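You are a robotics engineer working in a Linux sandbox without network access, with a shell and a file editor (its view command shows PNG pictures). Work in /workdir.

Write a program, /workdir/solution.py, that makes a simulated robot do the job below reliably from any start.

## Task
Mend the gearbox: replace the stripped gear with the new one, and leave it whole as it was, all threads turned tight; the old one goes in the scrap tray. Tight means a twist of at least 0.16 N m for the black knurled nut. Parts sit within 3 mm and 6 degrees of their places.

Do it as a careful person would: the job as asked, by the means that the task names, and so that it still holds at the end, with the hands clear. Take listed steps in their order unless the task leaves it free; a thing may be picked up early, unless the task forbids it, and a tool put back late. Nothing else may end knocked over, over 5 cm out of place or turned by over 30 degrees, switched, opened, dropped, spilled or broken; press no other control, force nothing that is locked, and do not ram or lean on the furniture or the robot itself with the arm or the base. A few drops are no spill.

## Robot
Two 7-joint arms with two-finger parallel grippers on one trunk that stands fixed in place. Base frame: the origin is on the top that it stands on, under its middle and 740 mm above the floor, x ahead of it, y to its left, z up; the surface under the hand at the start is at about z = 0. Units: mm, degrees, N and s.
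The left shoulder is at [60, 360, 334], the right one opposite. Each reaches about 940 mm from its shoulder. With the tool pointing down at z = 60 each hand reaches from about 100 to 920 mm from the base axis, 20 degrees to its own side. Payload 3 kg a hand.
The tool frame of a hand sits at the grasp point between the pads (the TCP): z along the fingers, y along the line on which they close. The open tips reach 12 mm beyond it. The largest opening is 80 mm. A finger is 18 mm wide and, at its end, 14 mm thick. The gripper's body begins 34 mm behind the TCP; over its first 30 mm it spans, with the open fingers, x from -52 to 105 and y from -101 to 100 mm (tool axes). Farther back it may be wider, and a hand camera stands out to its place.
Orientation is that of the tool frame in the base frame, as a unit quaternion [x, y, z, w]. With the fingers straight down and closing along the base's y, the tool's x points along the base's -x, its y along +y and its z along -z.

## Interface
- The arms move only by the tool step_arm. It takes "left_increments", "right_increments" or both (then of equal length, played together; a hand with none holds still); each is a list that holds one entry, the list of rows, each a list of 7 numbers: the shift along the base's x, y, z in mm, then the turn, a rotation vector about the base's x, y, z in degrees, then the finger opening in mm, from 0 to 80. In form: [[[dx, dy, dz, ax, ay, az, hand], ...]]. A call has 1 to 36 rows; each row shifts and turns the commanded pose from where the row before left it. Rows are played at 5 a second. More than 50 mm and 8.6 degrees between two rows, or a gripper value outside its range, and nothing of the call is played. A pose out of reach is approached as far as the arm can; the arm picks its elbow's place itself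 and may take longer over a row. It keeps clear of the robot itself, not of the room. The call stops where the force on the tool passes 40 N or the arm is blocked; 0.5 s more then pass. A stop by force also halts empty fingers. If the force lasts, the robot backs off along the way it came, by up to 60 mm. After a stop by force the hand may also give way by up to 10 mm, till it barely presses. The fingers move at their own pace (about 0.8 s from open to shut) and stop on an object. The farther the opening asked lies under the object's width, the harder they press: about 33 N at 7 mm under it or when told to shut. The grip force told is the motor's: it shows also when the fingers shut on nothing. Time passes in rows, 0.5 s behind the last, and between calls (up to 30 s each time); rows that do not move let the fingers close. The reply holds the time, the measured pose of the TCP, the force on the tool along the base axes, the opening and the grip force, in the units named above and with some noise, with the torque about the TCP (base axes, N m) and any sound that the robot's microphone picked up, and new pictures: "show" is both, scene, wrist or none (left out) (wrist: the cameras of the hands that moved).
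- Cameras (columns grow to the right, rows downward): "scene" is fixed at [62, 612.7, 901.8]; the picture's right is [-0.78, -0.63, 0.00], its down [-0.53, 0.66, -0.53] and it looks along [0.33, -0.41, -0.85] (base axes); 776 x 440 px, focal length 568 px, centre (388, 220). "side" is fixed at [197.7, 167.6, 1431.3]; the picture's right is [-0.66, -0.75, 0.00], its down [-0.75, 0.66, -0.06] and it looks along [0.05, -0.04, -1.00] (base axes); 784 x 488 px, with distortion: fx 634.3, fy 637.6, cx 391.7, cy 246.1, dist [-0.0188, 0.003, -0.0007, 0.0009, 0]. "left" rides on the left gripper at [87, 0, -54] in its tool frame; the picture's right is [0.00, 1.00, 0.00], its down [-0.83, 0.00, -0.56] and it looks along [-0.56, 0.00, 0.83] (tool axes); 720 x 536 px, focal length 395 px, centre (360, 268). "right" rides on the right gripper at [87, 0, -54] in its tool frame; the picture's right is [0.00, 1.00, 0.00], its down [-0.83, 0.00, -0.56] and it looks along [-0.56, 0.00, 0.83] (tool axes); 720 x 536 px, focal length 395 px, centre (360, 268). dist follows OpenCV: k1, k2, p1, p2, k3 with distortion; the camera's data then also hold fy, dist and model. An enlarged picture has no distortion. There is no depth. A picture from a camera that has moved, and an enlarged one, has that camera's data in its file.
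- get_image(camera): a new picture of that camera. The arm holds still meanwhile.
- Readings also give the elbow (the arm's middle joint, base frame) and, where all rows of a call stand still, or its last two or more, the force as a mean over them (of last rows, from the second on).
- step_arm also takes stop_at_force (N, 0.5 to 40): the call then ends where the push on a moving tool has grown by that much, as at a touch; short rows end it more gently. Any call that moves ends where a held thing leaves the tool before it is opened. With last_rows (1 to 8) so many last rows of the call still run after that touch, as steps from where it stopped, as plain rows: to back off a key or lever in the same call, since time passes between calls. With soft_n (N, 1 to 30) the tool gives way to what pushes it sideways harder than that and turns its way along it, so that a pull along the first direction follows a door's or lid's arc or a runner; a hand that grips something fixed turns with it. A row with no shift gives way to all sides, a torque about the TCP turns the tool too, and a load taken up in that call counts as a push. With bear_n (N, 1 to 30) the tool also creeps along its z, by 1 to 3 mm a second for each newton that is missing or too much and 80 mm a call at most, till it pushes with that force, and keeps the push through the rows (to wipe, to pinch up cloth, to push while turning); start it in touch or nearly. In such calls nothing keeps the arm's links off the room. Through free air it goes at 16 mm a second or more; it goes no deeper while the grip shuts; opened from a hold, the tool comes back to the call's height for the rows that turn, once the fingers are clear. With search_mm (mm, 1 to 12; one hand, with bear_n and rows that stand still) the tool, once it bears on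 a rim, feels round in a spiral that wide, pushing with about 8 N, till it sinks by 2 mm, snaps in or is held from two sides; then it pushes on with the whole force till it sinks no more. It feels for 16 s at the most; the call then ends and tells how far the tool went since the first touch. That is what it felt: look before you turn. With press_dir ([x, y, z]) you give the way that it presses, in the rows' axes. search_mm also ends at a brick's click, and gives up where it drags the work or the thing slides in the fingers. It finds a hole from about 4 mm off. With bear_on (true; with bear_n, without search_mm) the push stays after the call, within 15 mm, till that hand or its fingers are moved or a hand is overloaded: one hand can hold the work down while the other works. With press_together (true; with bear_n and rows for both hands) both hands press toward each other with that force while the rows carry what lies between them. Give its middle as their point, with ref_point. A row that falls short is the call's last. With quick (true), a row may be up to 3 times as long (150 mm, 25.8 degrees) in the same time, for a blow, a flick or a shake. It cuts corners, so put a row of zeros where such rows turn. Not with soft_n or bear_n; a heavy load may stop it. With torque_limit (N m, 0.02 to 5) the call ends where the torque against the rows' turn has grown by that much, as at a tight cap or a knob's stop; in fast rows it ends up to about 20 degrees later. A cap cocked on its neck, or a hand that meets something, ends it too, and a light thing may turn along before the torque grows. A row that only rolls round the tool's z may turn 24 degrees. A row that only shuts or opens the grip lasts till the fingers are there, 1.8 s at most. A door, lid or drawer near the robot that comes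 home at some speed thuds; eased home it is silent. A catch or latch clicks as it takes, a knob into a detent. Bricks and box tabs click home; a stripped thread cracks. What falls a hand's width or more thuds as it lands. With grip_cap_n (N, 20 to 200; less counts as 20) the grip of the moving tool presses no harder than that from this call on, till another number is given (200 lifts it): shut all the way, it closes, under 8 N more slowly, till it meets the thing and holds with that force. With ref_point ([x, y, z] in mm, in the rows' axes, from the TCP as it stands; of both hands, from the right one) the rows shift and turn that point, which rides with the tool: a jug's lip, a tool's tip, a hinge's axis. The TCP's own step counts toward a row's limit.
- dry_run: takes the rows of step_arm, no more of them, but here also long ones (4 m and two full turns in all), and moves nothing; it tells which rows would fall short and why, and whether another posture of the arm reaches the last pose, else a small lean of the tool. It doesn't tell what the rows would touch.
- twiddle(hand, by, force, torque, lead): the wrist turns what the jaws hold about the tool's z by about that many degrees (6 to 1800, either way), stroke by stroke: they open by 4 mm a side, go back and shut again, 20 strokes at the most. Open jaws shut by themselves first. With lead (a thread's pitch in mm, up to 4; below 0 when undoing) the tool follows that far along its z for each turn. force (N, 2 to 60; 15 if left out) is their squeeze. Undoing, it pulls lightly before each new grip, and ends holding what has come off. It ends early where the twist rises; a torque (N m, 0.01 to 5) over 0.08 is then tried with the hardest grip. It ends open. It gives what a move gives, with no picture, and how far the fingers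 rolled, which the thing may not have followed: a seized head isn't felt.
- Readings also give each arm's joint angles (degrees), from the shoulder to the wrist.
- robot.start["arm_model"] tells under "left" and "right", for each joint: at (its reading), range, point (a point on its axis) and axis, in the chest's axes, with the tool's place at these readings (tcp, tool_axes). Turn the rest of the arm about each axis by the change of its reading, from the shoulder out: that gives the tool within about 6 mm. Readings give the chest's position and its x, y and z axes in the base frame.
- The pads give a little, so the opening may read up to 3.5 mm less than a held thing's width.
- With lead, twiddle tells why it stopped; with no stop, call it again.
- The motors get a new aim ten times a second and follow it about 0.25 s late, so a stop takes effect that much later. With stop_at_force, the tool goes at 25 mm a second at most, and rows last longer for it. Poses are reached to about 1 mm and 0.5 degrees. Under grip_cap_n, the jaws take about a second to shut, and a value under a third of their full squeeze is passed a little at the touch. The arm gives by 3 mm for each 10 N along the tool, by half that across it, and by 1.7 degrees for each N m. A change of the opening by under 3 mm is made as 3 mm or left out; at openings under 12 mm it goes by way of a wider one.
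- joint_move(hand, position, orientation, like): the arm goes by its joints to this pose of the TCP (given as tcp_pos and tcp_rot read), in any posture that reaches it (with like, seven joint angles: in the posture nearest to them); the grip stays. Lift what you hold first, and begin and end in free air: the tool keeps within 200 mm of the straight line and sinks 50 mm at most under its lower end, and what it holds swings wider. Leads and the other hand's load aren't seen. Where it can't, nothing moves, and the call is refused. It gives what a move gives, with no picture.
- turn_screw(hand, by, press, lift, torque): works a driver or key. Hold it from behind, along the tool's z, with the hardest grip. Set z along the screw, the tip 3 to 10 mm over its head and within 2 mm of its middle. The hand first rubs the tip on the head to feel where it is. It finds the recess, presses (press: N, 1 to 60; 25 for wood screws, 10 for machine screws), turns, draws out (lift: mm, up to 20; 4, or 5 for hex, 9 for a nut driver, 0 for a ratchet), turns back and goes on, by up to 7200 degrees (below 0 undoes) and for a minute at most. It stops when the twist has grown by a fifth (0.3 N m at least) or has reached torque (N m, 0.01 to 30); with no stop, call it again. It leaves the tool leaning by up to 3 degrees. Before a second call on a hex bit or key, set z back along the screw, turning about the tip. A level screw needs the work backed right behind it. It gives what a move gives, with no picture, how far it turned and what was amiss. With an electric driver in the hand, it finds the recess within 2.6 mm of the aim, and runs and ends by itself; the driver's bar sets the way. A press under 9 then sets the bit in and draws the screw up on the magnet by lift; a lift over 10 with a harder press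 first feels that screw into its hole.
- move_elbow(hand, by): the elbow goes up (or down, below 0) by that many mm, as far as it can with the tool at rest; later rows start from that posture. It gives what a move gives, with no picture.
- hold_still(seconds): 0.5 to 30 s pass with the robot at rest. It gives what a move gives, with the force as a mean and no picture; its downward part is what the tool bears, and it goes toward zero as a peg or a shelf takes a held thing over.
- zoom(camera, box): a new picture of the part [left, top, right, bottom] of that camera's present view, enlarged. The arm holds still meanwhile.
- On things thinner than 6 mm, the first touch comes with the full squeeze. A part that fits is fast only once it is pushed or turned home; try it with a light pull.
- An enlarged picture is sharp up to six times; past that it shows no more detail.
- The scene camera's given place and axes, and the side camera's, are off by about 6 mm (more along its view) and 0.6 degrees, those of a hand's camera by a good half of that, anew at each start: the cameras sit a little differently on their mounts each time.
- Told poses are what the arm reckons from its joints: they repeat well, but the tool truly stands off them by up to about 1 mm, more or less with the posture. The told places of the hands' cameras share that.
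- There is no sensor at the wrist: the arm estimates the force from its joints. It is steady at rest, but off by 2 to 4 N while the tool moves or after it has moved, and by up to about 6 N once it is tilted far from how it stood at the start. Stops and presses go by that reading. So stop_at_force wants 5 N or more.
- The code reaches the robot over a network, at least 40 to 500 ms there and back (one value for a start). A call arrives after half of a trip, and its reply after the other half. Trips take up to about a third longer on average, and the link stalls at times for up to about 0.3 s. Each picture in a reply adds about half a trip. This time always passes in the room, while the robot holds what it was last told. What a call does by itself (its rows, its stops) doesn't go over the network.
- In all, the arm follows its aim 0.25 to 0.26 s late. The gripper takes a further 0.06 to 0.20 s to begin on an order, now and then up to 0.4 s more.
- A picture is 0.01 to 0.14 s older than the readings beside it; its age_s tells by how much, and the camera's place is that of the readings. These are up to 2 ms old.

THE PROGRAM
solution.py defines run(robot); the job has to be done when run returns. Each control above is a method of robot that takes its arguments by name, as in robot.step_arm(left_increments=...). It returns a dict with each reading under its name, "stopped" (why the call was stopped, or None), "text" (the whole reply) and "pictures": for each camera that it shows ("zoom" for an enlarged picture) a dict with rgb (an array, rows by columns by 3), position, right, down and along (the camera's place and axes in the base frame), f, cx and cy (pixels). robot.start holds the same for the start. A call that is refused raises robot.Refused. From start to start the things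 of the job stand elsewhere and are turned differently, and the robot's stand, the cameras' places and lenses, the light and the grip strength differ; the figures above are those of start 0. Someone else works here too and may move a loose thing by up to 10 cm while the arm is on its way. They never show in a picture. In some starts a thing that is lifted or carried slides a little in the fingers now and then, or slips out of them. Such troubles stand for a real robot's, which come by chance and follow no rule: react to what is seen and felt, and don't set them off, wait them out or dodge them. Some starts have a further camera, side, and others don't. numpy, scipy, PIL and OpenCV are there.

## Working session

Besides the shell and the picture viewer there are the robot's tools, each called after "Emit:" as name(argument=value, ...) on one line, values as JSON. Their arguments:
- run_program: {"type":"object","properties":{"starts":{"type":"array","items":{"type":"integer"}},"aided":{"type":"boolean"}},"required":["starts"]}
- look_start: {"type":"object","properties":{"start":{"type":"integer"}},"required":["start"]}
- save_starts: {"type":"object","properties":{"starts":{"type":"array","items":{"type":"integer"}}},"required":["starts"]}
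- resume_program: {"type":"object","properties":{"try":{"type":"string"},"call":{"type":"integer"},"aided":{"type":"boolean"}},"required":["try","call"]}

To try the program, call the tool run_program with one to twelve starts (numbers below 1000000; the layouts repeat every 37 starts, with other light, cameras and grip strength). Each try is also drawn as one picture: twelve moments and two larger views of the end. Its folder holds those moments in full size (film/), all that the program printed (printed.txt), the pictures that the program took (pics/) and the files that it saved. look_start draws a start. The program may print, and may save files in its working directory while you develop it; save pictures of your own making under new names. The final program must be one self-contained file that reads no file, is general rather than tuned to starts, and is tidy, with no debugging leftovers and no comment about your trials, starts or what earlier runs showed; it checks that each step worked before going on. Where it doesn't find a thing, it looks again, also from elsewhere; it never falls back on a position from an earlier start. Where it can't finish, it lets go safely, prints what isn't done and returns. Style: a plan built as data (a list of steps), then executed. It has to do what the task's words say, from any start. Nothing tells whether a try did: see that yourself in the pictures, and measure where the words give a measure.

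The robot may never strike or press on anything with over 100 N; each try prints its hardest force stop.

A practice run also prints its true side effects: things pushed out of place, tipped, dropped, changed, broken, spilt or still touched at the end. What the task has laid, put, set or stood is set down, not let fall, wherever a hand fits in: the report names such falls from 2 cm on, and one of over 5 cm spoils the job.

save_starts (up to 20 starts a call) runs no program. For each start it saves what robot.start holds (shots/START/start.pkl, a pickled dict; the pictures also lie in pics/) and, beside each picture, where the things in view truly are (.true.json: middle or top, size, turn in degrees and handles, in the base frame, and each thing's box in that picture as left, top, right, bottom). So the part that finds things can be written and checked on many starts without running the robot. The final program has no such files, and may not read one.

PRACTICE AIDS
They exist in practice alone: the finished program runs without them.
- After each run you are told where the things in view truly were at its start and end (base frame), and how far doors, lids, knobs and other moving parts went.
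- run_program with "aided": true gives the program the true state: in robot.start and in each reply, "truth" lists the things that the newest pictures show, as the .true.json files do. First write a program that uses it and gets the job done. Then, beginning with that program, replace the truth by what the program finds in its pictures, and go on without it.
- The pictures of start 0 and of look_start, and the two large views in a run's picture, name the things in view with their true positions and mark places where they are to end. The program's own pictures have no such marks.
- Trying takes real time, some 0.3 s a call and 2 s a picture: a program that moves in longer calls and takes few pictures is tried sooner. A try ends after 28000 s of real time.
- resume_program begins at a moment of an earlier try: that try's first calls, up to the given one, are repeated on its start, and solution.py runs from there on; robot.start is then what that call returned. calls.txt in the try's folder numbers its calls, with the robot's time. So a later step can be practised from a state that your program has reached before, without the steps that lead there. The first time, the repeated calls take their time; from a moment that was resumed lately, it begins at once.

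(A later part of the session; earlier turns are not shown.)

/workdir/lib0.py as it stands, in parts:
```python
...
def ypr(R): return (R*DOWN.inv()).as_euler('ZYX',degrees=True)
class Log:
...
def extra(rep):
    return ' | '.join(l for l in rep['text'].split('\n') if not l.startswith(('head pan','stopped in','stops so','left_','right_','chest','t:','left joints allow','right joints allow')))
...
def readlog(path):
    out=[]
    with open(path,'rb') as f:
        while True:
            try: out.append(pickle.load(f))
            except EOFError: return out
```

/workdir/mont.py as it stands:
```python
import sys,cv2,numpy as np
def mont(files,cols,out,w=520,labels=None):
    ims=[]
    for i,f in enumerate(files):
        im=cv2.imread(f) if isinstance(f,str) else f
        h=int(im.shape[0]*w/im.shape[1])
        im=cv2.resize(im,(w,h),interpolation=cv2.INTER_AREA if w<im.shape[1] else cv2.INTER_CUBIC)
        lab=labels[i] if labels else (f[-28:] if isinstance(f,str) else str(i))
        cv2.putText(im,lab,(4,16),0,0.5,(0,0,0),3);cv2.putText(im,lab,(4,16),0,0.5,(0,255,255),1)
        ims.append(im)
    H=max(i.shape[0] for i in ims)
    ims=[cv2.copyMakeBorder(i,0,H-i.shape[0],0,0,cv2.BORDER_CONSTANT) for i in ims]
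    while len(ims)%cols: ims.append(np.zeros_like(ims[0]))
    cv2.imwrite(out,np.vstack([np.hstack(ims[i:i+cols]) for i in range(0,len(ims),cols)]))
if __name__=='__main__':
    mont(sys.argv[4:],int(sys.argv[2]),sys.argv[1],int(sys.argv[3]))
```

View /workdir/runs/014_start1/film.png

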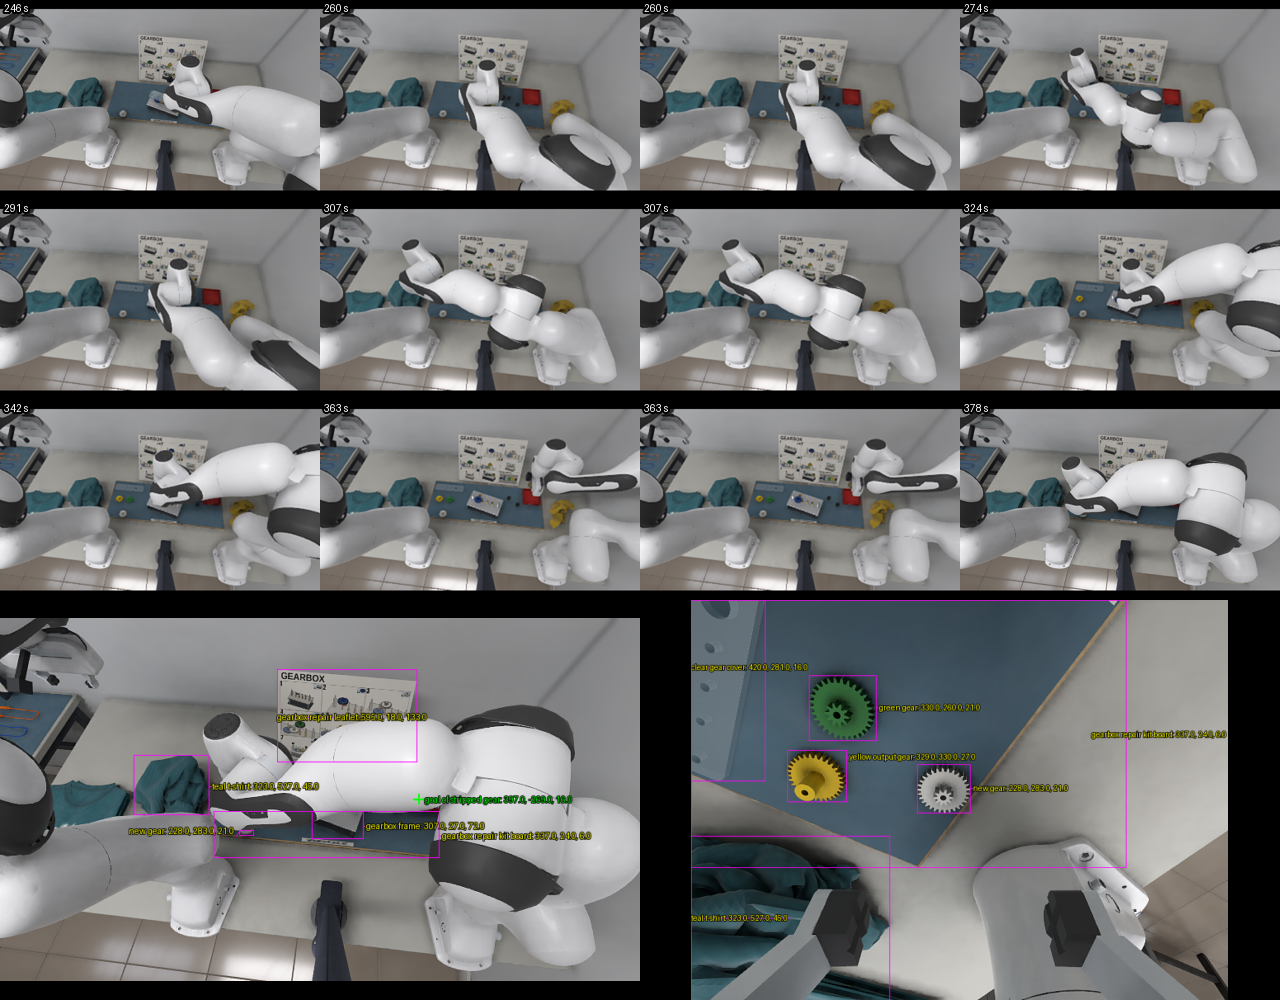

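```bash
cd /workdir; python3 - <<'E'
from lib0 import *
L=readlog('runs/014_start1/log.pkl')
for n,kw,r in L: print(n);print(r['text'])
L=readlog('runs/013_start1/log.pkl')
for i,(n,kw,r) in enumerate(L):
    if 'hardest' in r['text']: print(i,n,extra(r))
print(L[-2][2]['text'])
E
diff runs/013_start1/calls.txt runs/014_start1/calls.txt | head -40
```

```text
start
taken
step_arm
t: 378.3
left_tcp_pos: [380.2, 620.1, 420.7]
left_tcp_rot: [0.0, 1.0, 0.0, 0.0]
left_ft_force: [0.7, -0.2, -1.6]
left_moment: [0.11, 0.05, -0.06]
left_opening: 80.0
left_gripper_force: 0.1
left_joint angles: [-10.4, -29.4, -23.8, 132.2, -11.8, 75.4, -28.4]
left_elbow: [-34.0, 377.1, 645.9]
right_tcp_pos: [247.1, 227.2, 191.0]
right_tcp_rot: [0.872, -0.49, -0.001, -0.001]
right_ft_force: [-1.3, -1.9, -0.7]
right_moment: [0.28, -0.29, 0.02]
right_opening: 61.6
right_gripper_force: 0.0
right_joint angles: [-81.4, -23.7, 151.9, 111.6, 14.8, 48.1, -58.8]
right_elbow: [69.0, -163.0, 594.1]
right hand out of reach, approached as far as the arm can: row 7 (row 7: the arm would meet the other arm; short by 12.0 mm and 4.0 degrees)
right joints allow a turn about the tool's z of: [0.0, -150.0]
chest position: [-0.0, 0.2, 334.1]
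chest axes: [[1.0, 0.0, 0.0], [0.0, 1.0, 0.0], [0.0, 0.0, 1.0]]
head pan, tilt: [6.4, 62.5]
hardest press of base, trunk or arm so far: 133 N
stops so far: 1
t: 374.2
left_tcp_pos: [379.9, 620.6, 420.3]
left_tcp_rot: [0.0, 1.0, 0.0, 0.0]
left_ft_force: [-0.2, -0.7, -2.4]
left_moment: [0.05, 0.0, -0.01]
left_opening: 80.0
left_gripper_force: 0.1
left_joint angles: [-10.5, -29.4, -23.9, 132.2, -11.8, 75.3, -28.5]
left_elbow: [-34.0, 377.0, 646.2]
right_tcp_pos: [310.9, 41.6, 180.0]
right_tcp_rot: [-0.609, 0.793, 0.002, 0.0]
right_ft_force: [-1.2, -1.7, -0.2]
right_moment: [0.12, -0.01, 0.14]
right_opening: 61.6
right_gripper_force: 0.1
right_joint angles: [-38.0, -15.5, 97.4, 141.1, 25.0, 39.5, -35.1]
right_elbow: [36.0, -237.1, 636.2]
right joints allow a turn about the tool's z of: [170.0, -190.0]
chest position: [-0.0, 0.2, 334.1]
chest axes: [[1.0, 0.0, 0.0], [0.0, 1.0, 0.0], [0.0, 0.0, 1.0]]
head pan, tilt: [6.4, 62.5]
137,160c137,161
< 137 333.6 s step_arm
< 138 335.6 s step_arm
< 139 337.0 s step_arm
< 140 337.4 s get_image
< 141 339.4 s step_arm
< 142 341.7 s step_arm
< 143 342.1 s get_image
< 144 346.6 s step_arm
< 145 348.5 s step_arm
< 146 350.8 s step_arm
< 147 352.8 s step_arm
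< 148 354.9 s step_arm
< 149 357.1 s step_arm
< 150 357.5 s get_image
< 151 359.1 s step_arm
< 152 362.1 s step_arm
< 153 364.1 s step_arm
< 154 366.2 s step_arm
< 155 367.5 s step_arm
< 156 368.9 s step_arm
< 157 369.3 s get_image
< 158 371.4 s step_arm
< 159 374.2 s step_arm
< 160 374.6 s get_image
---
> 137 333.4 s step_arm
> 138 334.7 s step_arm
> 139 336.9 s step_arm
> 140 337.2 s get_image
> 141 339.3 s step_arm
> 142 341.5 s step_arm
> 143 341.9 s get_image
> 144 346.4 s step_arm
> 145 348.3 s step_arm
> 146 350.5 s step_arm
> 147 352.6 s step_arm
> 148 354.6 s step_arm
> 149 356.9 s step_arm
> 150 357.2 s get_image
```

```bash
cd /workdir; paste runs/013_start1/calls.txt runs/014_start1/calls.txt | tail -28; ls runs/014_start1/film runs/014_start1/pics; python3 mont.py v/a.png 2 900 runs/014_start1/film/{08,09,10,11}*.png; python3 - <<'E'
from lib0 import *
L=readlog('runs/013_start1/log.pkl')
for i,(n,kw,r) in enumerate(L):
    if 'right_elbow' in r: print(i+90,r['right_tcp_pos'],r['right_elbow'],r['right_joint angles'])
E
```

```text
134 326.2 s step_arm	134 326.2 s step_arm
135 329.5 s step_arm	135 329.5 s step_arm
136 331.4 s step_arm	136 331.4 s step_arm
137 333.6 s step_arm	137 333.4 s step_arm
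138 335.6 s step_arm	138 334.7 s step_arm
139 337.0 s step_arm	139 336.9 s step_arm
140 337.4 s get_image	140 337.2 s get_image
141 339.4 s step_arm	141 339.3 s step_arm
142 341.7 s step_arm	142 341.5 s step_arm
143 342.1 s get_image	143 341.9 s get_image
144 346.6 s step_arm	144 346.4 s step_arm
145 348.5 s step_arm	145 348.3 s step_arm
146 350.8 s step_arm	146 350.5 s step_arm
147 352.8 s step_arm	147 352.6 s step_arm
148 354.9 s step_arm	148 354.6 s step_arm
149 357.1 s step_arm	149 356.9 s step_arm
150 357.5 s get_image	150 357.2 s get_image
151 359.1 s step_arm	151 358.9 s step_arm
152 362.1 s step_arm	152 362.6 s step_arm
153 364.1 s step_arm	153 364.5 s step_arm
154 366.2 s step_arm	154 365.8 s step_arm
155 367.5 s step_arm	155 367.9 s step_arm
156 368.9 s step_arm	156 369.3 s step_arm
157 369.3 s get_image	157 369.7 s get_image
158 371.4 s step_arm	158 371.7 s step_arm
159 374.2 s step_arm	159 374.6 s step_arm
160 374.6 s get_image	160 374.9 s get_image
	161 378.3 s step_arm
runs/014_start1/film:
00_246s.png
01_260s.png
02_260s.png
03_274s.png
04_291s.png
05_307s.png
06_307s.png
07_324s.png
08_342s.png
09_363s.png
10_363s.png
11_378s.png

runs/014_start1/pics:
199_right.json
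199_right.png
90 [399.8, -159.9, 189.8] [-32.0, -171.9, 584.9] [-41.5, -41.2, 76.4, 152.2, 52.7, 53.7, -97.4]
91 [306.3, 27.5, 180.3] [-99.9, -163.8, 540.0] [-31.9, -49.4, 89.4, 139.7, 60.4, 60.4, -58.3]
93 [308.1, 26.4, 125.2] [-85.7, -139.9, 527.0] [-38.5, -49.9, 99.8, 139.7, 67.0, 54.7, -61.6]
94 [307.6, 26.5, 125.1] [-86.1, -140.8, 526.9] [-38.4, -49.9, 99.8, 139.7, 67.0, 54.7, -61.6]
95 [307.4, 27.3, 130.0] [-87.0, -143.0, 528.8] [-37.8, -49.7, 99.0, 139.7, 66.3, 55.0, -61.2]
96 [307.9, 27.1, 135.5] [-88.1, -145.1, 530.9] [-37.2, -49.5, 98.0, 139.8, 65.5, 55.5, -60.9]
97 [307.8, 27.1, 140.1] [-88.0, -147.0, 533.0] [-36.7, -49.3, 97.1, 139.8, 64.9, 55.9, -60.6]
98 [307.8, 27.1, 145.6] [-89.0, -150.0, 535.2] [-36.0, -49.1, 96.0, 139.9, 64.1, 56.3, -60.2]
100 [307.9, 26.4, 190.3] [-99.9, -167.0, 543.8] [-31.1, -49.0, 87.6, 139.6, 59.0, 61.2, -57.9]
101 [420.7, 280.1, 190.1] [82.1, -54.0, 448.1] [-80.0, -62.6, 115.7, 74.5, 55.9, 75.6, -53.5]
102 [420.1, 280.7, 33.1] [93.1, -37.0, 373.2] [-83.6, -74.7, 123.9, 72.5, 62.9, 64.3, -55.0]
103 [420.4, 280.7, 24.6] [95.1, -37.0, 367.9] [-84.0, -75.6, 124.3, 71.9, 63.2, 63.8, -54.9]
104 [420.4, 280.7, 24.6] [95.1, -37.0, 367.9] [-84.0, -75.6, 124.3, 71.9, 63.2, 63.8, -54.9]
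105 [419.9, 280.0, 70.0] [87.2, -40.1, 392.9] [-82.2, -71.5, 121.9, 74.5, 61.5, 66.6, -55.1]
107 [419.8, 279.5, 190.0] [80.0, -55.2, 448.0] [-79.7, -62.6, 115.6, 74.8, 55.9, 75.5, -53.5]
108 [295.8, -15.4, 180.0] [-109.1, -190.9, 556.9] [-24.8, -46.9, 83.8, 147.7, 59.3, 57.4, -61.0]
110 [296.3, -16.5, 131.1] [-92.2, -168.9, 551.0] [-31.8, -45.4, 94.7, 147.8, 65.5, 51.1, -64.0]
111 [296.1, -16.5, 131.1] [-92.2, -168.9, 551.0] [-31.8, -45.4, 94.7, 147.8, 65.5, 51.1, -64.0]
112 [295.7, -16.5, 141.0] [-94.8, -173.9, 553.9] [-30.2, -45.4, 92.4, 147.9, 64.0, 52.1, -63.2]
113 [295.9, -16.8, 150.8] [-97.8, -180.0, 556.2] [-28.6, -45.4, 90.1, 148.1, 62.5, 53.2, -62.5]
114 [296.0, -17.0, 161.1] [-101.0, -185.0, 557.9] [-27.2, -45.5, 87.7, 148.1, 61.1, 54.3, -61.8]
115 [296.3, -16.5, 171.3] [-104.0, -189.0, 559.1] [-25.8, -45.7, 85.6, 147.9, 59.7, 55.5, -61.1]
117 [295.7, -16.5, 190.1] [-112.1, -196.1, 558.0] [-23.5, -47.1, 81.6, 147.6, 57.8, 58.6, -60.3]
118 [329.6, 329.8, 189.9] [51.1, -56.0, 453.0] [-74.8, -60.4, 120.7, 72.7, 51.2, 73.9, -43.4]
119 [330.1, 329.5, 47.0] [90.0, -45.0, 415.9] [-86.7, -63.3, 144.1, 72.9, 39.2, 55.9, -39.1]
120 [329.8, 330.6, 39.7] [86.8, -42.9, 408.1] [-85.9, -65.0, 142.5, 72.1, 41.5, 56.3, -39.8]
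121 [329.8, 330.6, 39.6] [86.8, -42.9, 408.1] [-85.9, -65.0, 142.5, 72.1, 41.5, 56.3, -39.8]
122 [330.4, 329.2, 70.3] [90.8, -50.0, 432.1] [-86.9, -60.3, 144.6, 74.3, 36.9, 56.7, -38.4]
124 [330.2, 329.7, 190.1] [82.9, -70.8, 484.1] [-83.7, -51.1, 138.7, 74.1, 33.8, 66.9, -37.1]
125 [303.4, 12.2, 178.7] [130.1, -324.1, 650.9] [-53.5, 7.1, 109.1, 147.3, -11.2, 35.5, -10.0]
127 [304.0, 12.3, 106.8] [59.9, -207.9, 623.0] [-63.5, -16.7, 125.0, 146.4, 31.4, 27.3, -40.6]
128 [303.6, 12.3, 106.6] [59.9, -207.9, 623.0] [-63.5, -16.7, 125.1, 146.4, 31.4, 27.3, -40.6]
129 [303.5, 12.1, 116.3] [60.9, -218.1, 628.0] [-60.8, -14.9, 121.7, 146.9, 28.2, 28.1, -38.2]
130 [303.7, 12.1, 126.2] [63.9, -229.9, 634.0] [-57.7, -12.8, 118.0, 147.2, 24.4, 28.9, -35.6]
131 [303.8, 12.0, 136.9] [68.9, -242.9, 639.0] [-54.1, -10.5, 113.6, 147.5, 20.0, 29.8, -32.5]
132 [303.4, 11.9, 146.0] [75.8, -257.0, 644.0] [-50.2, -7.7, 108.9, 147.8, 14.9, 30.6, -28.8]
134 [303.7, 11.5, 189.8] [143.0, -341.9, 649.0] [-54.1, 11.2, 109.3, 146.7, -16.8, 38.3, -5.9]
135 [330.8, 260.3, 190.6] [56.9, -103.0, 535.1] [-76.0, -41.0, 133.8, 94.5, 33.7, 59.4, -43.2]
136 [330.6, 259.8, 32.9] [67.9, -58.1, 459.1] [-82.2, -55.4, 143.2, 92.7, 42.8, 47.0, -47.8]
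137 [330.7, 260.2, 24.7] [69.0, -56.1, 454.0] [-82.4, -56.4, 143.6, 92.2, 43.3, 46.5, -47.9]
138 [330.8, 260.2, 24.6] [69.0, -56.1, 454.0] [-82.4, -56.4, 143.5, 92.2, 43.3, 46.4, -47.8]
139 [329.3, 259.7, 69.2] [61.9, -68.0, 479.0] [-80.0, -51.8, 140.5, 94.3, 41.4, 49.6, -47.1]
141 [330.0, 260.0, 189.0] [55.0, -102.2, 534.1] [-75.6, -41.2, 133.4, 94.7, 34.0, 59.3, -43.3]
142 [310.8, 41.3, 179.5] [67.9, -257.1, 644.0] [-43.0, -8.7, 102.0, 141.8, 14.3, 37.2, -27.2]
144 [311.1, 41.4, 97.9] [45.9, -175.1, 602.9] [-65.2, -23.7, 127.9, 140.2, 38.9, 30.5, -44.4]
145 [311.1, 41.4, 97.8] [45.9, -175.1, 602.9] [-65.2, -23.7, 127.9, 140.2, 38.9, 30.5, -44.4]
146 [311.2, 41.4, 108.4] [45.9, -183.9, 609.0] [-63.0, -22.2, 125.3, 140.6, 36.5, 31.4, -42.7]
147 [311.6, 41.0, 118.2] [45.9, -192.2, 614.2] [-60.9, -20.7, 122.7, 140.9, 34.2, 32.2, -41.2]
148 [311.2, 41.2, 128.1] [47.0, -201.3, 619.1] [-58.6, -19.2, 119.9, 141.2, 31.7, 33.0, -39.4]
149 [311.6, 41.0, 137.9] [51.0, -210.9, 625.1] [-57.3, -17.1, 118.1, 141.5, 28.1, 33.5, -37.0]
151 [311.3, 40.9, 189.7] [79.9, -273.1, 648.0] [-36.3, -5.2, 94.8, 141.7, 8.6, 38.2, -23.1]
152 [402.8, -270.2, 190.3] [17.0, -299.1, 652.1] [-15.9, -22.4, 34.4, 162.6, 20.2, 38.0, -89.6]
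153 [402.8, -270.3, 36.8] [223.0, -372.1, 617.1] [-13.1, 15.8, 17.9, 159.3, -40.7, 7.4, -45.1]
154 [403.7, -270.5, 28.6] [232.9, -370.1, 610.9] [-9.9, 17.7, 14.1, 158.3, -44.0, 6.2, -42.4]
155 [403.7, -270.5, 28.6] [232.9, -370.1, 610.9] [-9.9, 17.7, 14.1, 158.3, -44.0, 6.2, -42.4]
156 [402.4, -269.5, 69.5] [181.1, -366.1, 636.9] [-25.4, 8.0, 34.2, 162.6, -23.4, 11.6, -58.3]
158 [403.4, -269.9, 190.1] [13.2, -280.9, 647.0] [-22.6, -24.2, 42.0, 162.1, 25.6, 39.1, -93.4]
159 [310.9, 41.6, 180.0] [36.0, -237.1, 636.2] [-38.0, -15.5, 97.4, 141.1, 25.0, 39.5, -35.1]
```

View /workdir/v/a.png

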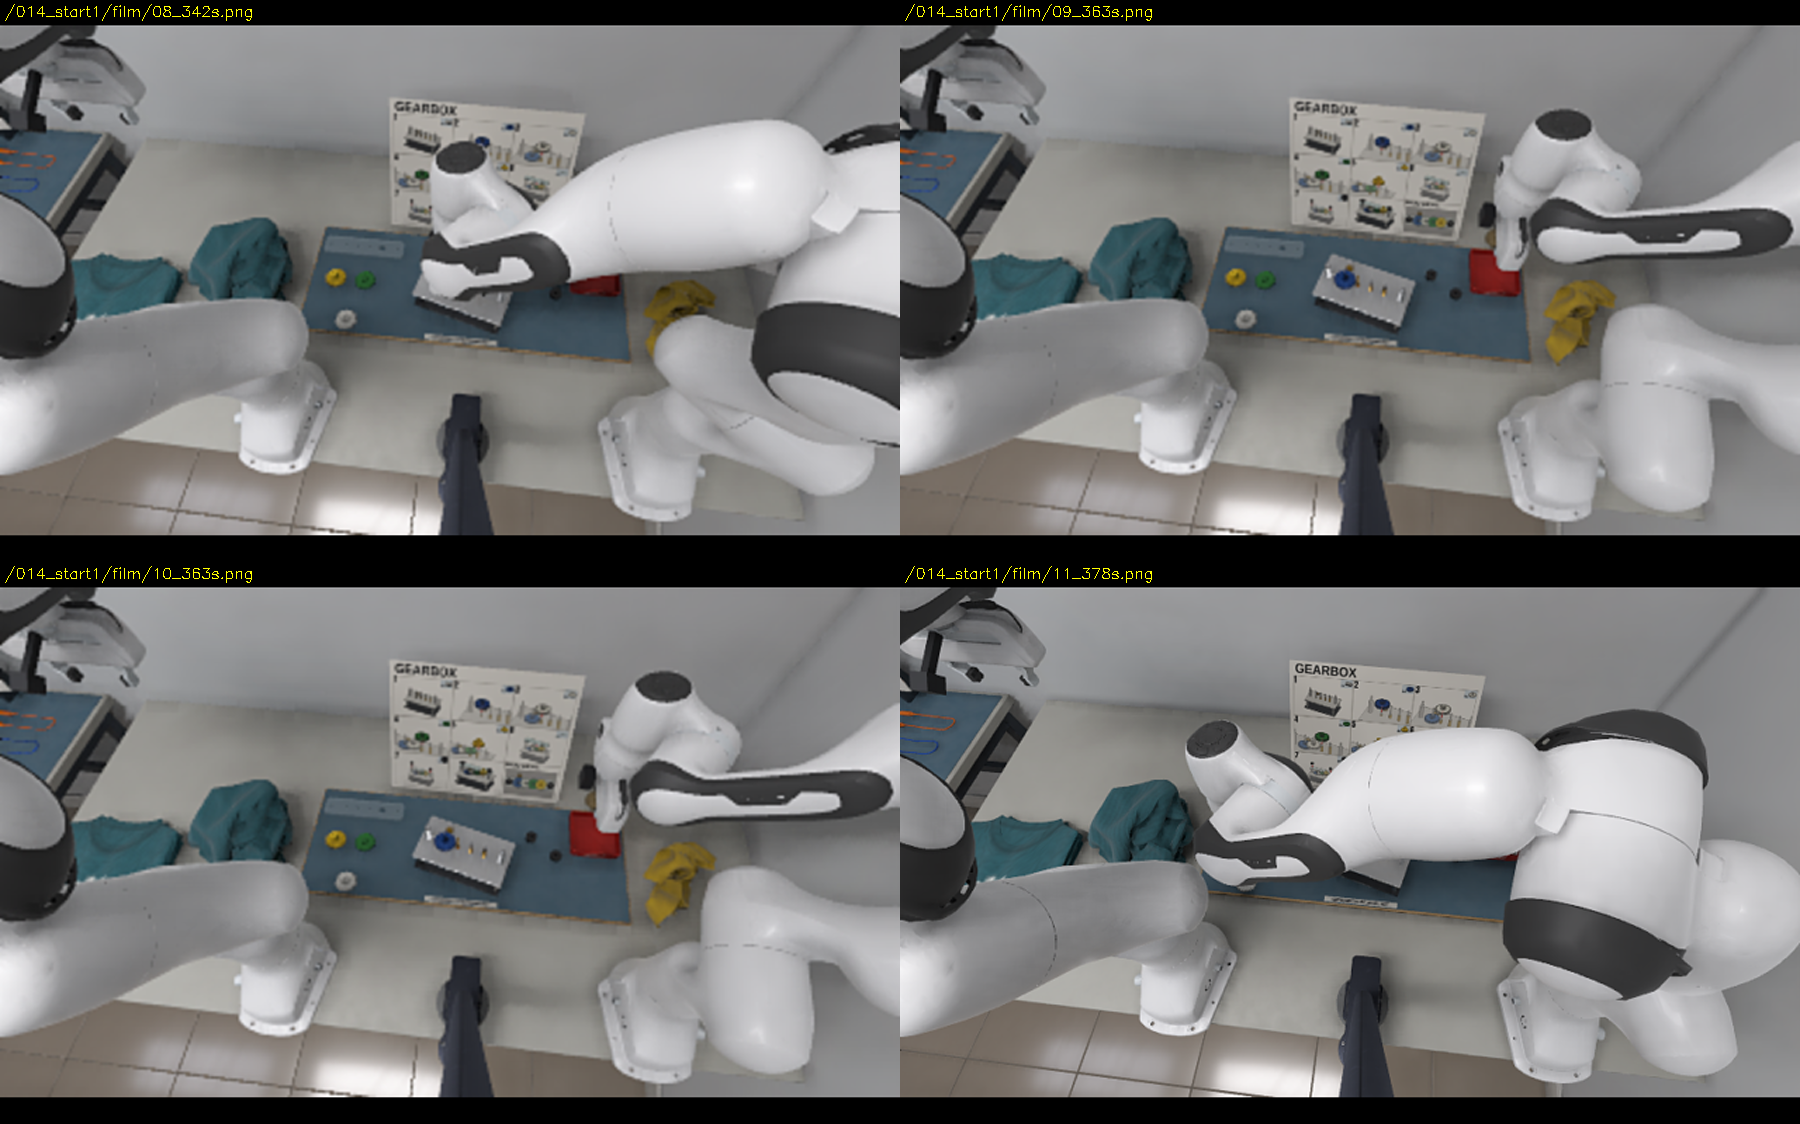

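```bash
cd /workdir; python3 - <<'E'
from lib0 import *
import glob,json
for f in sorted(glob.glob('runs/*/log.pkl')):
    L=readlog(f)
    prev=None
    for i,(n,kw,r) in enumerate(L):
        t=[l for l in r['text'].split('\n') if l.startswith(('stops so','hardest'))]
        if (t and t!=prev) or ('out of reach' in r['text'] and n!='dry_run'): print(f,i,n,t,(r.get('stopped') or '')[:60],'OOR' if 'out of reach' in r['text'] else '');prev=t
s=pickle.load(open('shots/0/start.pkl','rb'))
print(json.dumps(s['arm_model']['right']))
print(s.keys())
E
```

```text
runs/006_start0/log.pkl 3 step_arm []  OOR
runs/006_start0/log.pkl 4 step_arm []  OOR
runs/006_start0/log.pkl 121 step_arm ['stops so far: 1, the hardest at 41 N'] stopped in row 3 (left hand): the force on the tool passed i 
runs/006_start0/log.pkl 123 step_arm ['stops so far: 2, the hardest at 45 N'] stopped in row 18 (left hand): the force on the tool passed  
runs/006_start0/log.pkl 124 step_arm ['stops so far: 3, the hardest at 45 N'] stopped in row 11 (left hand): the force on the tool passed  
runs/006_start0/log.pkl 127 step_arm ['stops so far: 4, the hardest at 45 N'] stopped in row 2 (left hand): the force on the tool passed i 
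runs/006_start0/log.pkl 139 step_arm ['stops so far: 4, the hardest at 45 N']  OOR
runs/006_start0/log.pkl 140 step_arm ['stops so far: 4, the hardest at 45 N']  OOR
runs/006_start0/log.pkl 142 step_arm ['stops so far: 4, the hardest at 45 N']  OOR
runs/007_start1/log.pkl 17 step_arm []  OOR
runs/010_start1/log.pkl 71 step_arm ['stops so far: 1, the hardest at 41 N'] stopped in row 10 (right hand): the force on the tool passed 
runs/011_start1/log.pkl 2 step_arm ['stops so far: 1, the hardest at 40 N'] stopped in row 2 (right hand): the force on the tool passed  
runs/014_start1/log.pkl 1 step_arm ['hardest press of base, trunk or arm so far: 133 N', 'stops so far: 1']  OOR
{"at": [28.73, 6.61, 4.93, 109.11, -0.64, 64.32, 33.87], "range": [[-164.0, 164.0], [-99.0, 99.0], [-164.0, 164.0], [6.0, 174.0], [-164.0, 164.0], [-33.0, 179.0], [-209.0, 119.0]], "point": [[60.0, -360.0, 0.0], [60.0, -360.0, 0.0], [91.9, -342.5, 313.9], [160.1, -297.1, 304.5], [477.5, -84.9, 212.4], [477.5, -84.9, 212.4], [550.6, -35.8, 105.3]], "axis": [[0.0, 0.0, 1.0], [-0.4806, 0.8769, 0.0], [0.1009, 0.0553, 0.9934], [-0.5537, 0.8327, 0.0099], [0.748, 0.5025, -0.4335], [-0.5577, 0.83, -0.0002], [-0.0001, -0.0003, -1.0]], "slides": [false, false, false, false, false, false, false], "tcp": [550.5, -35.9, 5.3], "tool_axes": [[-1.0, -0.0005, 0.0001], [-0.0005, 1.0, -0.0003], [-0.0001, -0.0003, -1.0]]}
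dict_keys(['stopped', 'text', 't', 'left_tcp_pos', 'left_tcp_rot', 'left_ft_force', 'left_moment', 'left_opening', 'left_gripper_force', 'left_joint angles', 'left_elbow', 'right_tcp_pos', 'right_tcp_rot', 'right_ft_force', 'right_moment', 'right_opening', 'right_gripper_force', 'right_joint angles', 'right_elbow', 'chest position', 'chest axes', 'pictures', 'arm_model'])
```

```bash
cd /workdir
cat > kin.py <<'E'
import numpy as np,pickle
from scipy.spatial.transform import Rotation as Rot
class Kin:
    def __init__(s,start,side):
        m=start['arm_model'][side];s.at=np.array(m['at']);s.pt=np.array(m['point'])+start['chest position'];s.ax=np.array(m['axis']);s.ax/=np.linalg.norm(s.ax,axis=1)[:,None]
        s.tcp=np.array(m['tcp'])+start['chest position'];s.R0=np.array(m['tool_axes']).T;s.rng=np.array(m['range'])
    def fk(s,q,full=False):
        R=np.eye(3);t=np.zeros(3);P=[];A=[]
        for i in range(7):
            p=R@s.pt[i]+t;a=R@s.ax[i];P.append(p);A.append(a)
            Q=Rot.from_rotvec(a*np.radians(q[i]-s.at[i])).as_matrix()
            R=Q@R;t=Q@(t-p)+p
        p=R@s.tcp+t;Rt=R@s.R0
        if not full:return p,Rt
        P=np.array(P);A=np.array(A)
        J=np.vstack([np.cross(A,p-P).T,A.T])
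        return p,Rt,J,P
E
python3 - <<'E'
from lib0 import *
from kin import *
L=readlog('runs/010_start1/log.pkl')
K=Kin(L[0][2],'right')
for i,(n,kw,r) in enumerate(L[:75]):
    if 'right_elbow' in r:
        q=r['right_joint angles'];p,R=K.fk(q)
        print(i,r['right_tcp_pos'],ypr(Rot.from_quat(r['right_tcp_rot'])).round(0),r['right_elbow'],q,(p-r['right_tcp_pos']).round(1))
E
```

```text
0 [522.7, -201.4, 337.6] [ 0. -0.  0.] [82.0, -347.1, 660.1] [13.8, -10.2, 4.9, 129.4, 1.0, 60.7, 18.2] [-0.   0.  -0.3]
1 [522.7, -201.3, 337.6] [ 0. -0.  0.] [82.0, -347.1, 660.1] [13.8, -10.2, 4.9, 129.4, 1.0, 60.7, 18.2] [-0.  -0.1 -0.3]
2 [329.8, -0.3, 430.0] [-0. 15. -0.] [42.9, -336.9, 659.0] [26.1, -14.7, 19.7, 117.8, 15.3, 87.1, 42.6] [0.2 0.1 0.4]
3 [307.1, 27.5, 230.3] [-16.   0.   0.] [65.1, -309.1, 657.0] [25.5, -7.7, 32.0, 142.7, 6.0, 43.9, 68.9] [ 0.6 -0.2  0.3]
4 [308.1, 27.5, 189.9] [-16.   0.   0.] [95.1, -295.0, 652.0] [24.8, -1.9, 32.7, 144.3, 1.8, 37.2, 71.9] [0.1 0.4 0.2]
5 [308.1, 27.2, 189.4] [74.  0.  0.] [95.1, -295.0, 652.0] [27.1, -1.8, 30.4, 144.3, 1.5, 37.3, -17.9] [-0.2  0.3  0.1]
6 [308.2, 26.6, 229.7] [74.  0.  0.] [68.2, -309.9, 657.0] [27.6, -7.4, 29.9, 142.7, 5.3, 43.9, -20.6] [-0.6  0.4 -0. ]
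7 [308.3, 26.9, 230.1] [164.   0.   0.] [71.9, -312.0, 657.0] [34.3, -7.0, 23.2, 142.6, 3.7, 43.9, -109.5] [-0.3  0.5  0.4]
8 [308.1, 26.8, 190.2] [164.   0.   0.] [96.1, -295.9, 651.8] [33.8, -1.8, 23.6, 144.3, 0.9, 37.4, -107.3] [ 0.5  0.1 -0. ]
9 [308.1, 26.9, 189.4] [-126.    0.    0.] [96.1, -295.9, 651.8] [35.2, -1.8, 22.3, 144.6, 1.0, 36.9, -177.5] [-0.6 -0.  -0.4]
10 [330.1, 107.0, 179.6] [104.   0.   0.] [147.0, -246.8, 628.1] [42.7, 11.6, 17.3, 129.0, -5.4, 40.1, -40.2] [-0.5 -0.2  0. ]
11 [330.3, 106.8, 179.6] [-16.   0.   0.] [137.0, -241.1, 628.1] [53.5, 11.1, 6.4, 129.0, -1.7, 39.9, 77.1] [0.2 0.3 0.8]
12 [330.7, 106.9, 137.7] [-16.   0.   0.] [152.2, -221.0, 615.1] [53.6, 16.1, 6.1, 129.6, -2.7, 34.4, 77.7] [ 0.3 -0.3  0.2]
13 [330.7, 107.4, 137.8] [-16.   0.   0.] [152.0, -220.1, 615.1] [53.6, 16.2, 6.1, 129.5, -2.7, 34.4, 77.7] [ 0.5 -0.4 -0.2]
14 [330.2, 109.2, 138.4] [-106.    0.   -0.] [219.9, -260.9, 601.0] [13.4, 23.5, 45.9, 128.2, -27.6, 38.0, -175.3] [ 0.2 -0.1 -0.1]
15 [330.2, 109.2, 138.3] [-105.    0.   -0.] [219.9, -260.9, 601.0] [13.3, 23.5, 46.0, 128.2, -27.5, 38.0, -175.6] [0.1 0.1 0.2]
16 [330.3, 106.6, 138.7] [-16.   0.  -0.] [151.1, -221.0, 615.2] [54.2, 16.0, 5.6, 129.5, -2.5, 34.6, 77.9] [0.2 0.7 0.3]
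17 [330.9, 107.8, 138.5] [-16.   0.   0.] [151.0, -219.9, 614.9] [54.1, 16.1, 5.7, 129.4, -2.6, 34.5, 77.7] [0.1 0.3 0.4]
18 [329.7, 106.9, 139.2] [-106.    0.    0.] [217.9, -262.1, 603.1] [13.4, 23.0, 45.9, 128.5, -26.9, 38.2, -175.7] [-0.3  0.3  0.1]
19 [330.8, 107.0, 140.5] [-106.    0.    0.] [217.2, -262.2, 603.2] [13.4, 22.9, 45.9, 128.4, -26.7, 38.4, -175.4] [-0.8  0.2 -0.2]
20 [330.1, 106.7, 139.6] [-16.   0.  -0.] [150.1, -221.0, 616.0] [54.1, 15.9, 5.7, 129.5, -2.6, 34.8, 78.1] [0.3 0.3 0.1]
21 [330.8, 107.9, 139.7] [-16.   0.   0.] [151.0, -221.0, 615.1] [54.1, 16.0, 5.8, 129.4, -2.7, 34.7, 77.8] [-0.8  0.3 -0.1]
22 [329.6, 107.1, 140.3] [-106.   -0.   -0.] [216.0, -261.2, 604.0] [13.8, 22.6, 45.5, 128.5, -26.2, 38.2, -176.2] [0.3 0.2 0.6]
23 [330.6, 107.0, 141.5] [-106.    0.   -0.] [215.1, -262.0, 603.9] [13.7, 22.4, 45.6, 128.6, -26.0, 38.2, -176.0] [-0.9 -0.   0.3]
24 [330.9, 107.2, 141.3] [-17.   0.   0.] [149.1, -221.8, 616.3] [54.2, 15.6, 5.6, 129.7, -2.5, 34.5, 78.3] [-0.3  0.1  0.3]
25 [331.0, 107.7, 141.2] [-16.   0.   0.] [149.8, -222.0, 616.1] [54.1, 15.7, 5.7, 129.6, -2.5, 34.5, 77.9] [-0.2  0.1  0.2]
26 [329.3, 106.7, 142.2] [-106.    0.    0.] [214.2, -260.8, 604.9] [14.0, 22.2, 45.3, 128.7, -25.9, 38.1, -176.0] [ 0.4 -0.  -0.3]
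27 [330.6, 106.8, 141.8] [-106.    0.    0.] [214.1, -261.1, 603.9] [14.0, 22.3, 45.3, 128.6, -26.0, 38.2, -176.1] [-0.6 -0.  -0.1]
28 [330.9, 106.8, 142.5] [-17.   0.  -0.] [149.8, -223.0, 615.9] [54.0, 15.6, 5.8, 129.5, -2.4, 35.1, 78.1] [-0.6  0.1 -0.4]
29 [330.3, 107.9, 142.6] [-16.   0.   0.] [149.9, -222.1, 616.0] [53.9, 15.6, 5.9, 129.4, -2.5, 35.0, 77.8] [0.7 0.1 0.3]
30 [329.6, 107.3, 143.4] [-106.    0.   -0.] [213.0, -261.9, 605.0] [13.9, 22.0, 45.4, 128.7, -25.4, 38.0, -176.6] [0.3 0.1 0.2]
31 [329.6, 107.3, 143.3] [-106.    0.   -0.] [213.0, -261.9, 605.0] [13.9, 22.0, 45.5, 128.7, -25.5, 38.0, -176.7] [-0.3  0.6  0.6]
32 [330.5, 107.0, 144.2] [-17.   0.  -0.] [149.0, -223.9, 617.1] [53.9, 15.3, 6.0, 129.5, -2.6, 35.3, 78.3] [-0.7  0.6  0.4]
33 [330.7, 107.6, 144.1] [-16.   0.   0.] [149.1, -222.9, 616.9] [53.8, 15.4, 6.1, 129.4, -2.7, 35.2, 77.9] [-0.5  0.7  0.4]
34 [329.5, 106.9, 144.5] [-106.   -0.   -0.] [210.9, -260.9, 605.9] [14.2, 21.7, 45.2, 128.7, -24.9, 38.3, -176.7] [-0.2  0.1  0.1]
35 [330.4, 107.0, 144.6] [-106.   -0.   -0.] [211.8, -260.9, 605.9] [14.2, 21.8, 45.2, 128.5, -25.0, 38.4, -176.9] [-0.2  0.7  0.4]
36 [330.5, 107.2, 145.1] [-16.   0.  -0.] [149.1, -224.2, 617.0] [53.8, 15.3, 6.0, 129.4, -2.6, 35.5, 78.3] [ 0.2 -0.  -0.1]
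37 [330.9, 107.3, 144.7] [-16.   0.  -0.] [149.1, -224.2, 617.0] [53.7, 15.4, 6.1, 129.3, -2.6, 35.4, 77.9] [0.2 0.7 0.2]
38 [329.4, 106.6, 145.3] [-106.   -0.    0.] [210.2, -261.0, 607.0] [14.6, 21.4, 44.8, 128.6, -24.6, 38.5, -176.9] [0.9 0.2 0.6]
39 [329.4, 106.6, 145.3] [-106.   -0.    0.] [210.2, -261.0, 607.0] [14.6, 21.4, 44.8, 128.6, -24.5, 38.5, -176.9] [0.8 0.3 0.6]
41 [329.5, 106.6, 145.3] [-106.   -0.    0.] [210.2, -261.0, 607.0] [14.6, 21.4, 44.8, 128.6, -24.6, 38.5, -176.9] [0.8 0.2 0.6]
42 [330.4, 106.7, 146.1] [-106.   -0.    0.] [210.2, -261.0, 607.0] [14.5, 21.4, 44.9, 128.5, -24.4, 38.7, -177.1] [0.1 0.2 0.4]
43 [330.4, 106.6, 146.0] [-16.   0.  -0.] [148.9, -224.9, 618.1] [53.5, 15.1, 6.3, 129.5, -2.5, 35.6, 78.0] [-0.1  0.2  0.1]
44 [330.7, 107.7, 146.4] [-16.   0.   0.] [148.9, -224.9, 618.1] [53.4, 15.1, 6.4, 129.4, -2.6, 35.5, 77.6] [0.2 0.1 0.6]
45 [329.5, 106.9, 146.9] [-106.    0.   -0.] [208.1, -260.9, 608.1] [14.8, 21.0, 44.6, 128.8, -23.8, 38.3, -177.6] [ 0.2 -0.2  0.2]
46 [329.5, 106.9, 147.0] [-106.    0.   -0.] [208.1, -260.9, 608.1] [14.8, 21.0, 44.6, 128.8, -23.8, 38.3, -177.5] [ 0.2 -0.2  0.1]
48 [329.5, 106.9, 146.9] [-106.    0.   -0.] [208.1, -260.9, 608.1] [14.8, 21.0, 44.6, 128.7, -23.8, 38.3, -177.5] [0.8 0.4 0.8]
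49 [330.5, 106.8, 147.1] [-106.    0.   -0.] [208.1, -260.9, 608.1] [14.8, 21.1, 44.6, 128.6, -23.8, 38.4, -177.6] [-0.1  0.7  0.5]
50 [330.7, 107.0, 147.6] [-17.   0.   0.] [148.1, -225.1, 618.1] [53.7, 15.0, 6.1, 129.4, -2.5, 35.7, 78.2] [ 0.1  0.4 -0.1]
51 [330.7, 107.9, 147.4] [-16.   0.   0.] [148.1, -225.1, 618.1] [53.6, 15.0, 6.2, 129.5, -2.6, 35.5, 77.8] [ 0.1 -0.6 -0.2]
52 [330.0, 107.1, 148.0] [-105.   -0.    0.] [205.9, -259.9, 607.9] [15.3, 20.8, 44.2, 128.6, -23.5, 38.6, -178.2] [-0.   0.1  0.3]
53 [330.1, 106.8, 149.5] [-106.   -0.    0.] [204.8, -261.0, 609.0] [15.3, 20.5, 44.2, 128.7, -23.2, 38.6, -177.9] [-0.1  0.2  0.2]
55 [330.8, 106.5, 165.2] [-106.   -0.    0.] [196.0, -265.9, 616.1] [13.8, 18.4, 46.0, 128.7, -20.7, 40.2, -179.6] [-0.7 -0.1 -0.1]
57 [330.4, 106.8, 193.6] [-106.   -0.    0.] [176.9, -273.0, 626.1] [11.4, 14.6, 48.9, 128.2, -16.3, 43.2, -182.7] [0.3 0.1 0.2]
58 [339.0, -180.9, 193.6] [90.  0.  0.] [-44.1, -296.9, 637.0] [-3.7, -30.5, 42.6, 165.5, 30.3, 42.3, -79.0] [-0.1 -0.  -0.2]
59 [339.0, -180.9, 36.9] [90.  0. -0.] [218.9, -339.0, 618.1] [-4.4, 15.5, 23.8, 161.2, -54.4, 7.9, -17.0] [ 0.4 -0.1  0.3]
60 [339.0, -180.7, 29.2] [90.  0. -0.] [229.0, -335.9, 612.9] [-1.4, 17.3, 20.3, 160.0, -58.7, 7.2, -13.3] [-0.   0.4  0.5]
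61 [339.1, -180.7, 29.1] [90.  0. -0.] [229.0, -335.9, 612.9] [-1.4, 17.4, 20.3, 160.0, -58.8, 7.2, -13.3] [-0.8  0.5  0.2]
62 [339.8, -180.0, 70.3] [90.  0.  0.] [168.0, -338.0, 641.0] [-21.0, 6.6, 46.4, 166.0, -27.2, 10.7, -38.0] [-0.1  0.5  0.1]
64 [339.6, -180.4, 189.6] [90.  0.  0.] [-51.0, -280.0, 630.9] [-9.0, -32.1, 48.8, 165.1, 35.6, 43.3, -82.4] [-0.3  0.   0.1]
65 [284.5, -52.9, 180.1] [74. -0. -0.] [-54.9, -265.1, 625.0] [-8.7, -29.2, 68.5, 156.5, 41.5, 43.0, -49.8] [0.2 0.2 0.2]
66 [284.4, -52.9, 179.8] [-46.  -0.   0.] [-136.9, -203.7, 542.0] [-19.5, -51.6, 79.3, 153.8, 62.1, 60.1, 56.5] [0.1 0.3 0.3]
67 [284.6, -53.0, 138.0] [-46.  -0.   0.] [-119.1, -185.8, 544.9] [-24.9, -48.5, 88.7, 153.9, 67.6, 53.7, 54.0] [0.1 0.8 0.1]
68 [285.1, -52.6, 138.0] [-46.  -0.   0.] [-118.0, -185.9, 545.1] [-25.0, -48.5, 88.8, 153.9, 67.6, 53.7, 54.0] [-0.3  0.  -0.4]
69 [285.2, -52.7, 138.8] [-136.   -0.    0.] [53.0, -291.0, 653.0] [0.2, -9.2, 57.2, 159.3, 17.2, 26.8, -182.5] [ 0.1 -0.2  0.1]
70 [285.2, -52.7, 138.8] [-136.   -0.   -0.] [53.0, -291.0, 653.0] [0.2, -9.2, 57.2, 159.3, 17.2, 26.8, -182.4] [ 0.1 -0.2  0.1]
71 [284.0, -43.2, 148.9] [42. -1.  0.] [-69.2, -223.1, 600.9] [-20.8, -33.9, 84.3, 154.9, 55.0, 42.2, -25.7] [-0.5  0.7  0.4]
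```

```bash
cd /workdir; cat > solution.py <<'E'
import sys;sys.path.insert(0,'/workdir')
from lib0 import *
def run(robot):
    L=readlog('/workdir/runs/013_start1/log.pkl')
    robot=Log(robot)
    print(robot.start['text'])
    for n,kw,r in L[149-90+1:156-90]:
        rep=getattr(robot,n)(**kw)
        if n=='step_arm':
            print(rep['t'],rep['right_tcp_pos'],rep['right_joint angles'],rep['right_elbow'],rep['right_ft_force'],rep['stopped'],extra(rep))
E
```

```text
(no output)
```

Emit:
resume_program(try="013_start1", call=149, aided=true)

```text
start 1: the program ran to its end; ended at 368 s after 6 calls; force stops 0; side effects: gm scrap is still touched; picture: runs/015_start1/film.png
truly, at the start (base frame, mm): gearbox frame middle [308.0, 27.0, 72.0], turned -106.0 degrees; blue gear middle [321.0, 70.0, 85.0], turned -106.0 degrees; new gear middle [228.0, 283.0, 21.0], turned -112.0 degrees; green gear middle [304.0, 13.0, 103.0], turned -106.0 degrees; yellow output gear middle [296.0, -16.0, 119.0], turned -106.0 degrees; clear gear cover middle [308.0, 27.0, 120.0], turned -106.0 degrees; black knurled nut middle [332.0, 107.0, 132.0], turned -106.0 degrees; black knurled nut middle [285.0, -53.0, 132.0], turned -106.0 degrees; stripped gear middle [313.0, 41.0, 94.0], turned -106.0 degrees; scrap top [403.0, -270.0, 16.0], turned -90.0 degrees; gearbox repair leaflet middle [595.0, 18.0, 133.0], turned -91.0 degrees; scrap tray middle [403.0, -270.0, 25.0], turned -90.0 degrees; teal t-shirt middle [323.0, 527.0, 45.0], its own corners (two of the hem, then the upper outer ends) [[333.0, 521.0, 55.0], [339.0, 612.0, 1.0], [344.0, 543.0, 1.0], [203.0, 565.0, 1.0]], the middle of its top edge [288.0, 543.0, 4.0], 13% lying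 open; gearbox repair kit board middle [337.0, 24.0, 6.0], turned -90.0 degrees
truly, at the end (base frame, mm): gearbox frame middle [307.0, 27.0, 72.0], turned -105.0 degrees; blue gear middle [319.0, 70.0, 85.0], turned -105.0 degrees; new gear middle [228.0, 283.0, 21.0], turned -112.0 degrees; green gear middle [330.0, 260.0, 21.0], turned -90.0 degrees; yellow output gear middle [329.0, 330.0, 27.0], turned -92.0 degrees; clear gear cover middle [420.0, 281.0, 16.0], turned -90.0 degrees; black knurled nut middle [339.0, -182.0, 20.0], turned 20.0 degrees; black knurled nut middle [381.0, -125.0, 20.0], turned 117.0 degrees; stripped gear middle [403.0, -270.0, 25.0], turned -90.0 degrees; scrap top [403.0, -271.0, 16.0], turned -90.0 degrees; scrap tray middle [403.0, -271.0, 24.0], turned -90.0 degrees; yellow cloth middle [310.0, -448.0, 20.0], its own corners [[200.0, -410.0, 1.0], [305.0, -462.0, 1.0], [354.0, -529.0, 1.0], [317.0, -385.0, 1.0]], 20% lying open; gearbox repair kit board middle [337.0, 24.0, 6.0], turned -90.0 degrees; gearbox repair leaflet middle [595.0, 18.0, 133.0], turned -91.0 degrees; teal t-shirt middle [323.0, 527.0, 45.0], its own corners (two of the hem, then the upper outer ends) [[333.0, 521.0, 55.0], [339.0, 612.0, 1.0], [344.0, 543.0, 1.0], [203.0, 565.0, 1.0]], the middle of its top edge [288.0, 543.0, 4.0], 13% lying open
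t: 357.1
left_tcp_pos: [380.0, 620.4, 420.3]
left_tcp_rot: [0.0, 1.0, 0.0, 0.0]
left_ft_force: [-0.6, -1.4, -1.8]
left_moment: [0.22, -0.12, -0.06]
left_opening: 80.0
left_gripper_force: 0.3
left_joint angles: [-10.4, -29.4, -23.9, 132.2, -11.8, 75.3, -28.5]
left_elbow: [-34.0, 377.0, 646.2]
right_tcp_pos: [311.6, 41.1, 137.6]
right_tcp_rot: [-0.607, 0.794, 0.001, -0.001]
right_ft_force: [-1.2, -0.3, -3.2]
right_moment: [0.05, -0.15, 0.1]
right_opening: 46.8
right_gripper_force: 29.1
right_joint angles: [-57.3, -17.1, 118.1, 141.5, 28.1, 33.5, -37.0]
right_elbow: [51.0, -210.9, 624.9]
right joints allow a turn about the tool's z of: [170.0, -190.0]
chest position: [-0.0, 0.2, 334.1]
chest axes: [[1.0, 0.0, 0.0], [0.0, 1.0, 0.0], [0.0, 0.0, 1.0]]
head pan, tilt: [6.4, 62.5]
359.1 [311.6, 40.9, 189.8] [-36.4, -5.2, 94.8, 141.6, 8.6, 38.2, -23.2] [80.2, -273.1, 648.0] [-0.8, -0.1, -2.9] None 
362.1 [403.2, -270.2, 190.1] [-16.7, -22.5, 35.3, 162.4, 20.7, 38.1, -89.9] [17.3, -296.9, 652.0] [-1.3, 1.0, -0.9] None 
364.1 [402.9, -269.8, 37.0] [-13.9, 15.9, 18.7, 159.1, -41.7, 7.7, -44.5] [222.9, -372.8, 616.9] [-0.6, 0.1, -1.1] None 
366.2 [403.2, -270.0, 28.5] [-10.8, 17.8, 14.9, 158.1, -45.1, 6.5, -41.6] [232.9, -371.0, 611.0] [-2.2, -1.2, 1.6] stopped in row 6 (right hand): the force on the tool changed by as much as was asked; the commanded pose now lies on the row's line, as far along as the tool got 
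367.5 [403.2, -270.1, 28.5] [-10.8, 17.8, 14.9, 158.2, -45.1, 6.5, -41.6] [232.9, -371.0, 611.0] [-2.1, -1.4, 1.0] None
```

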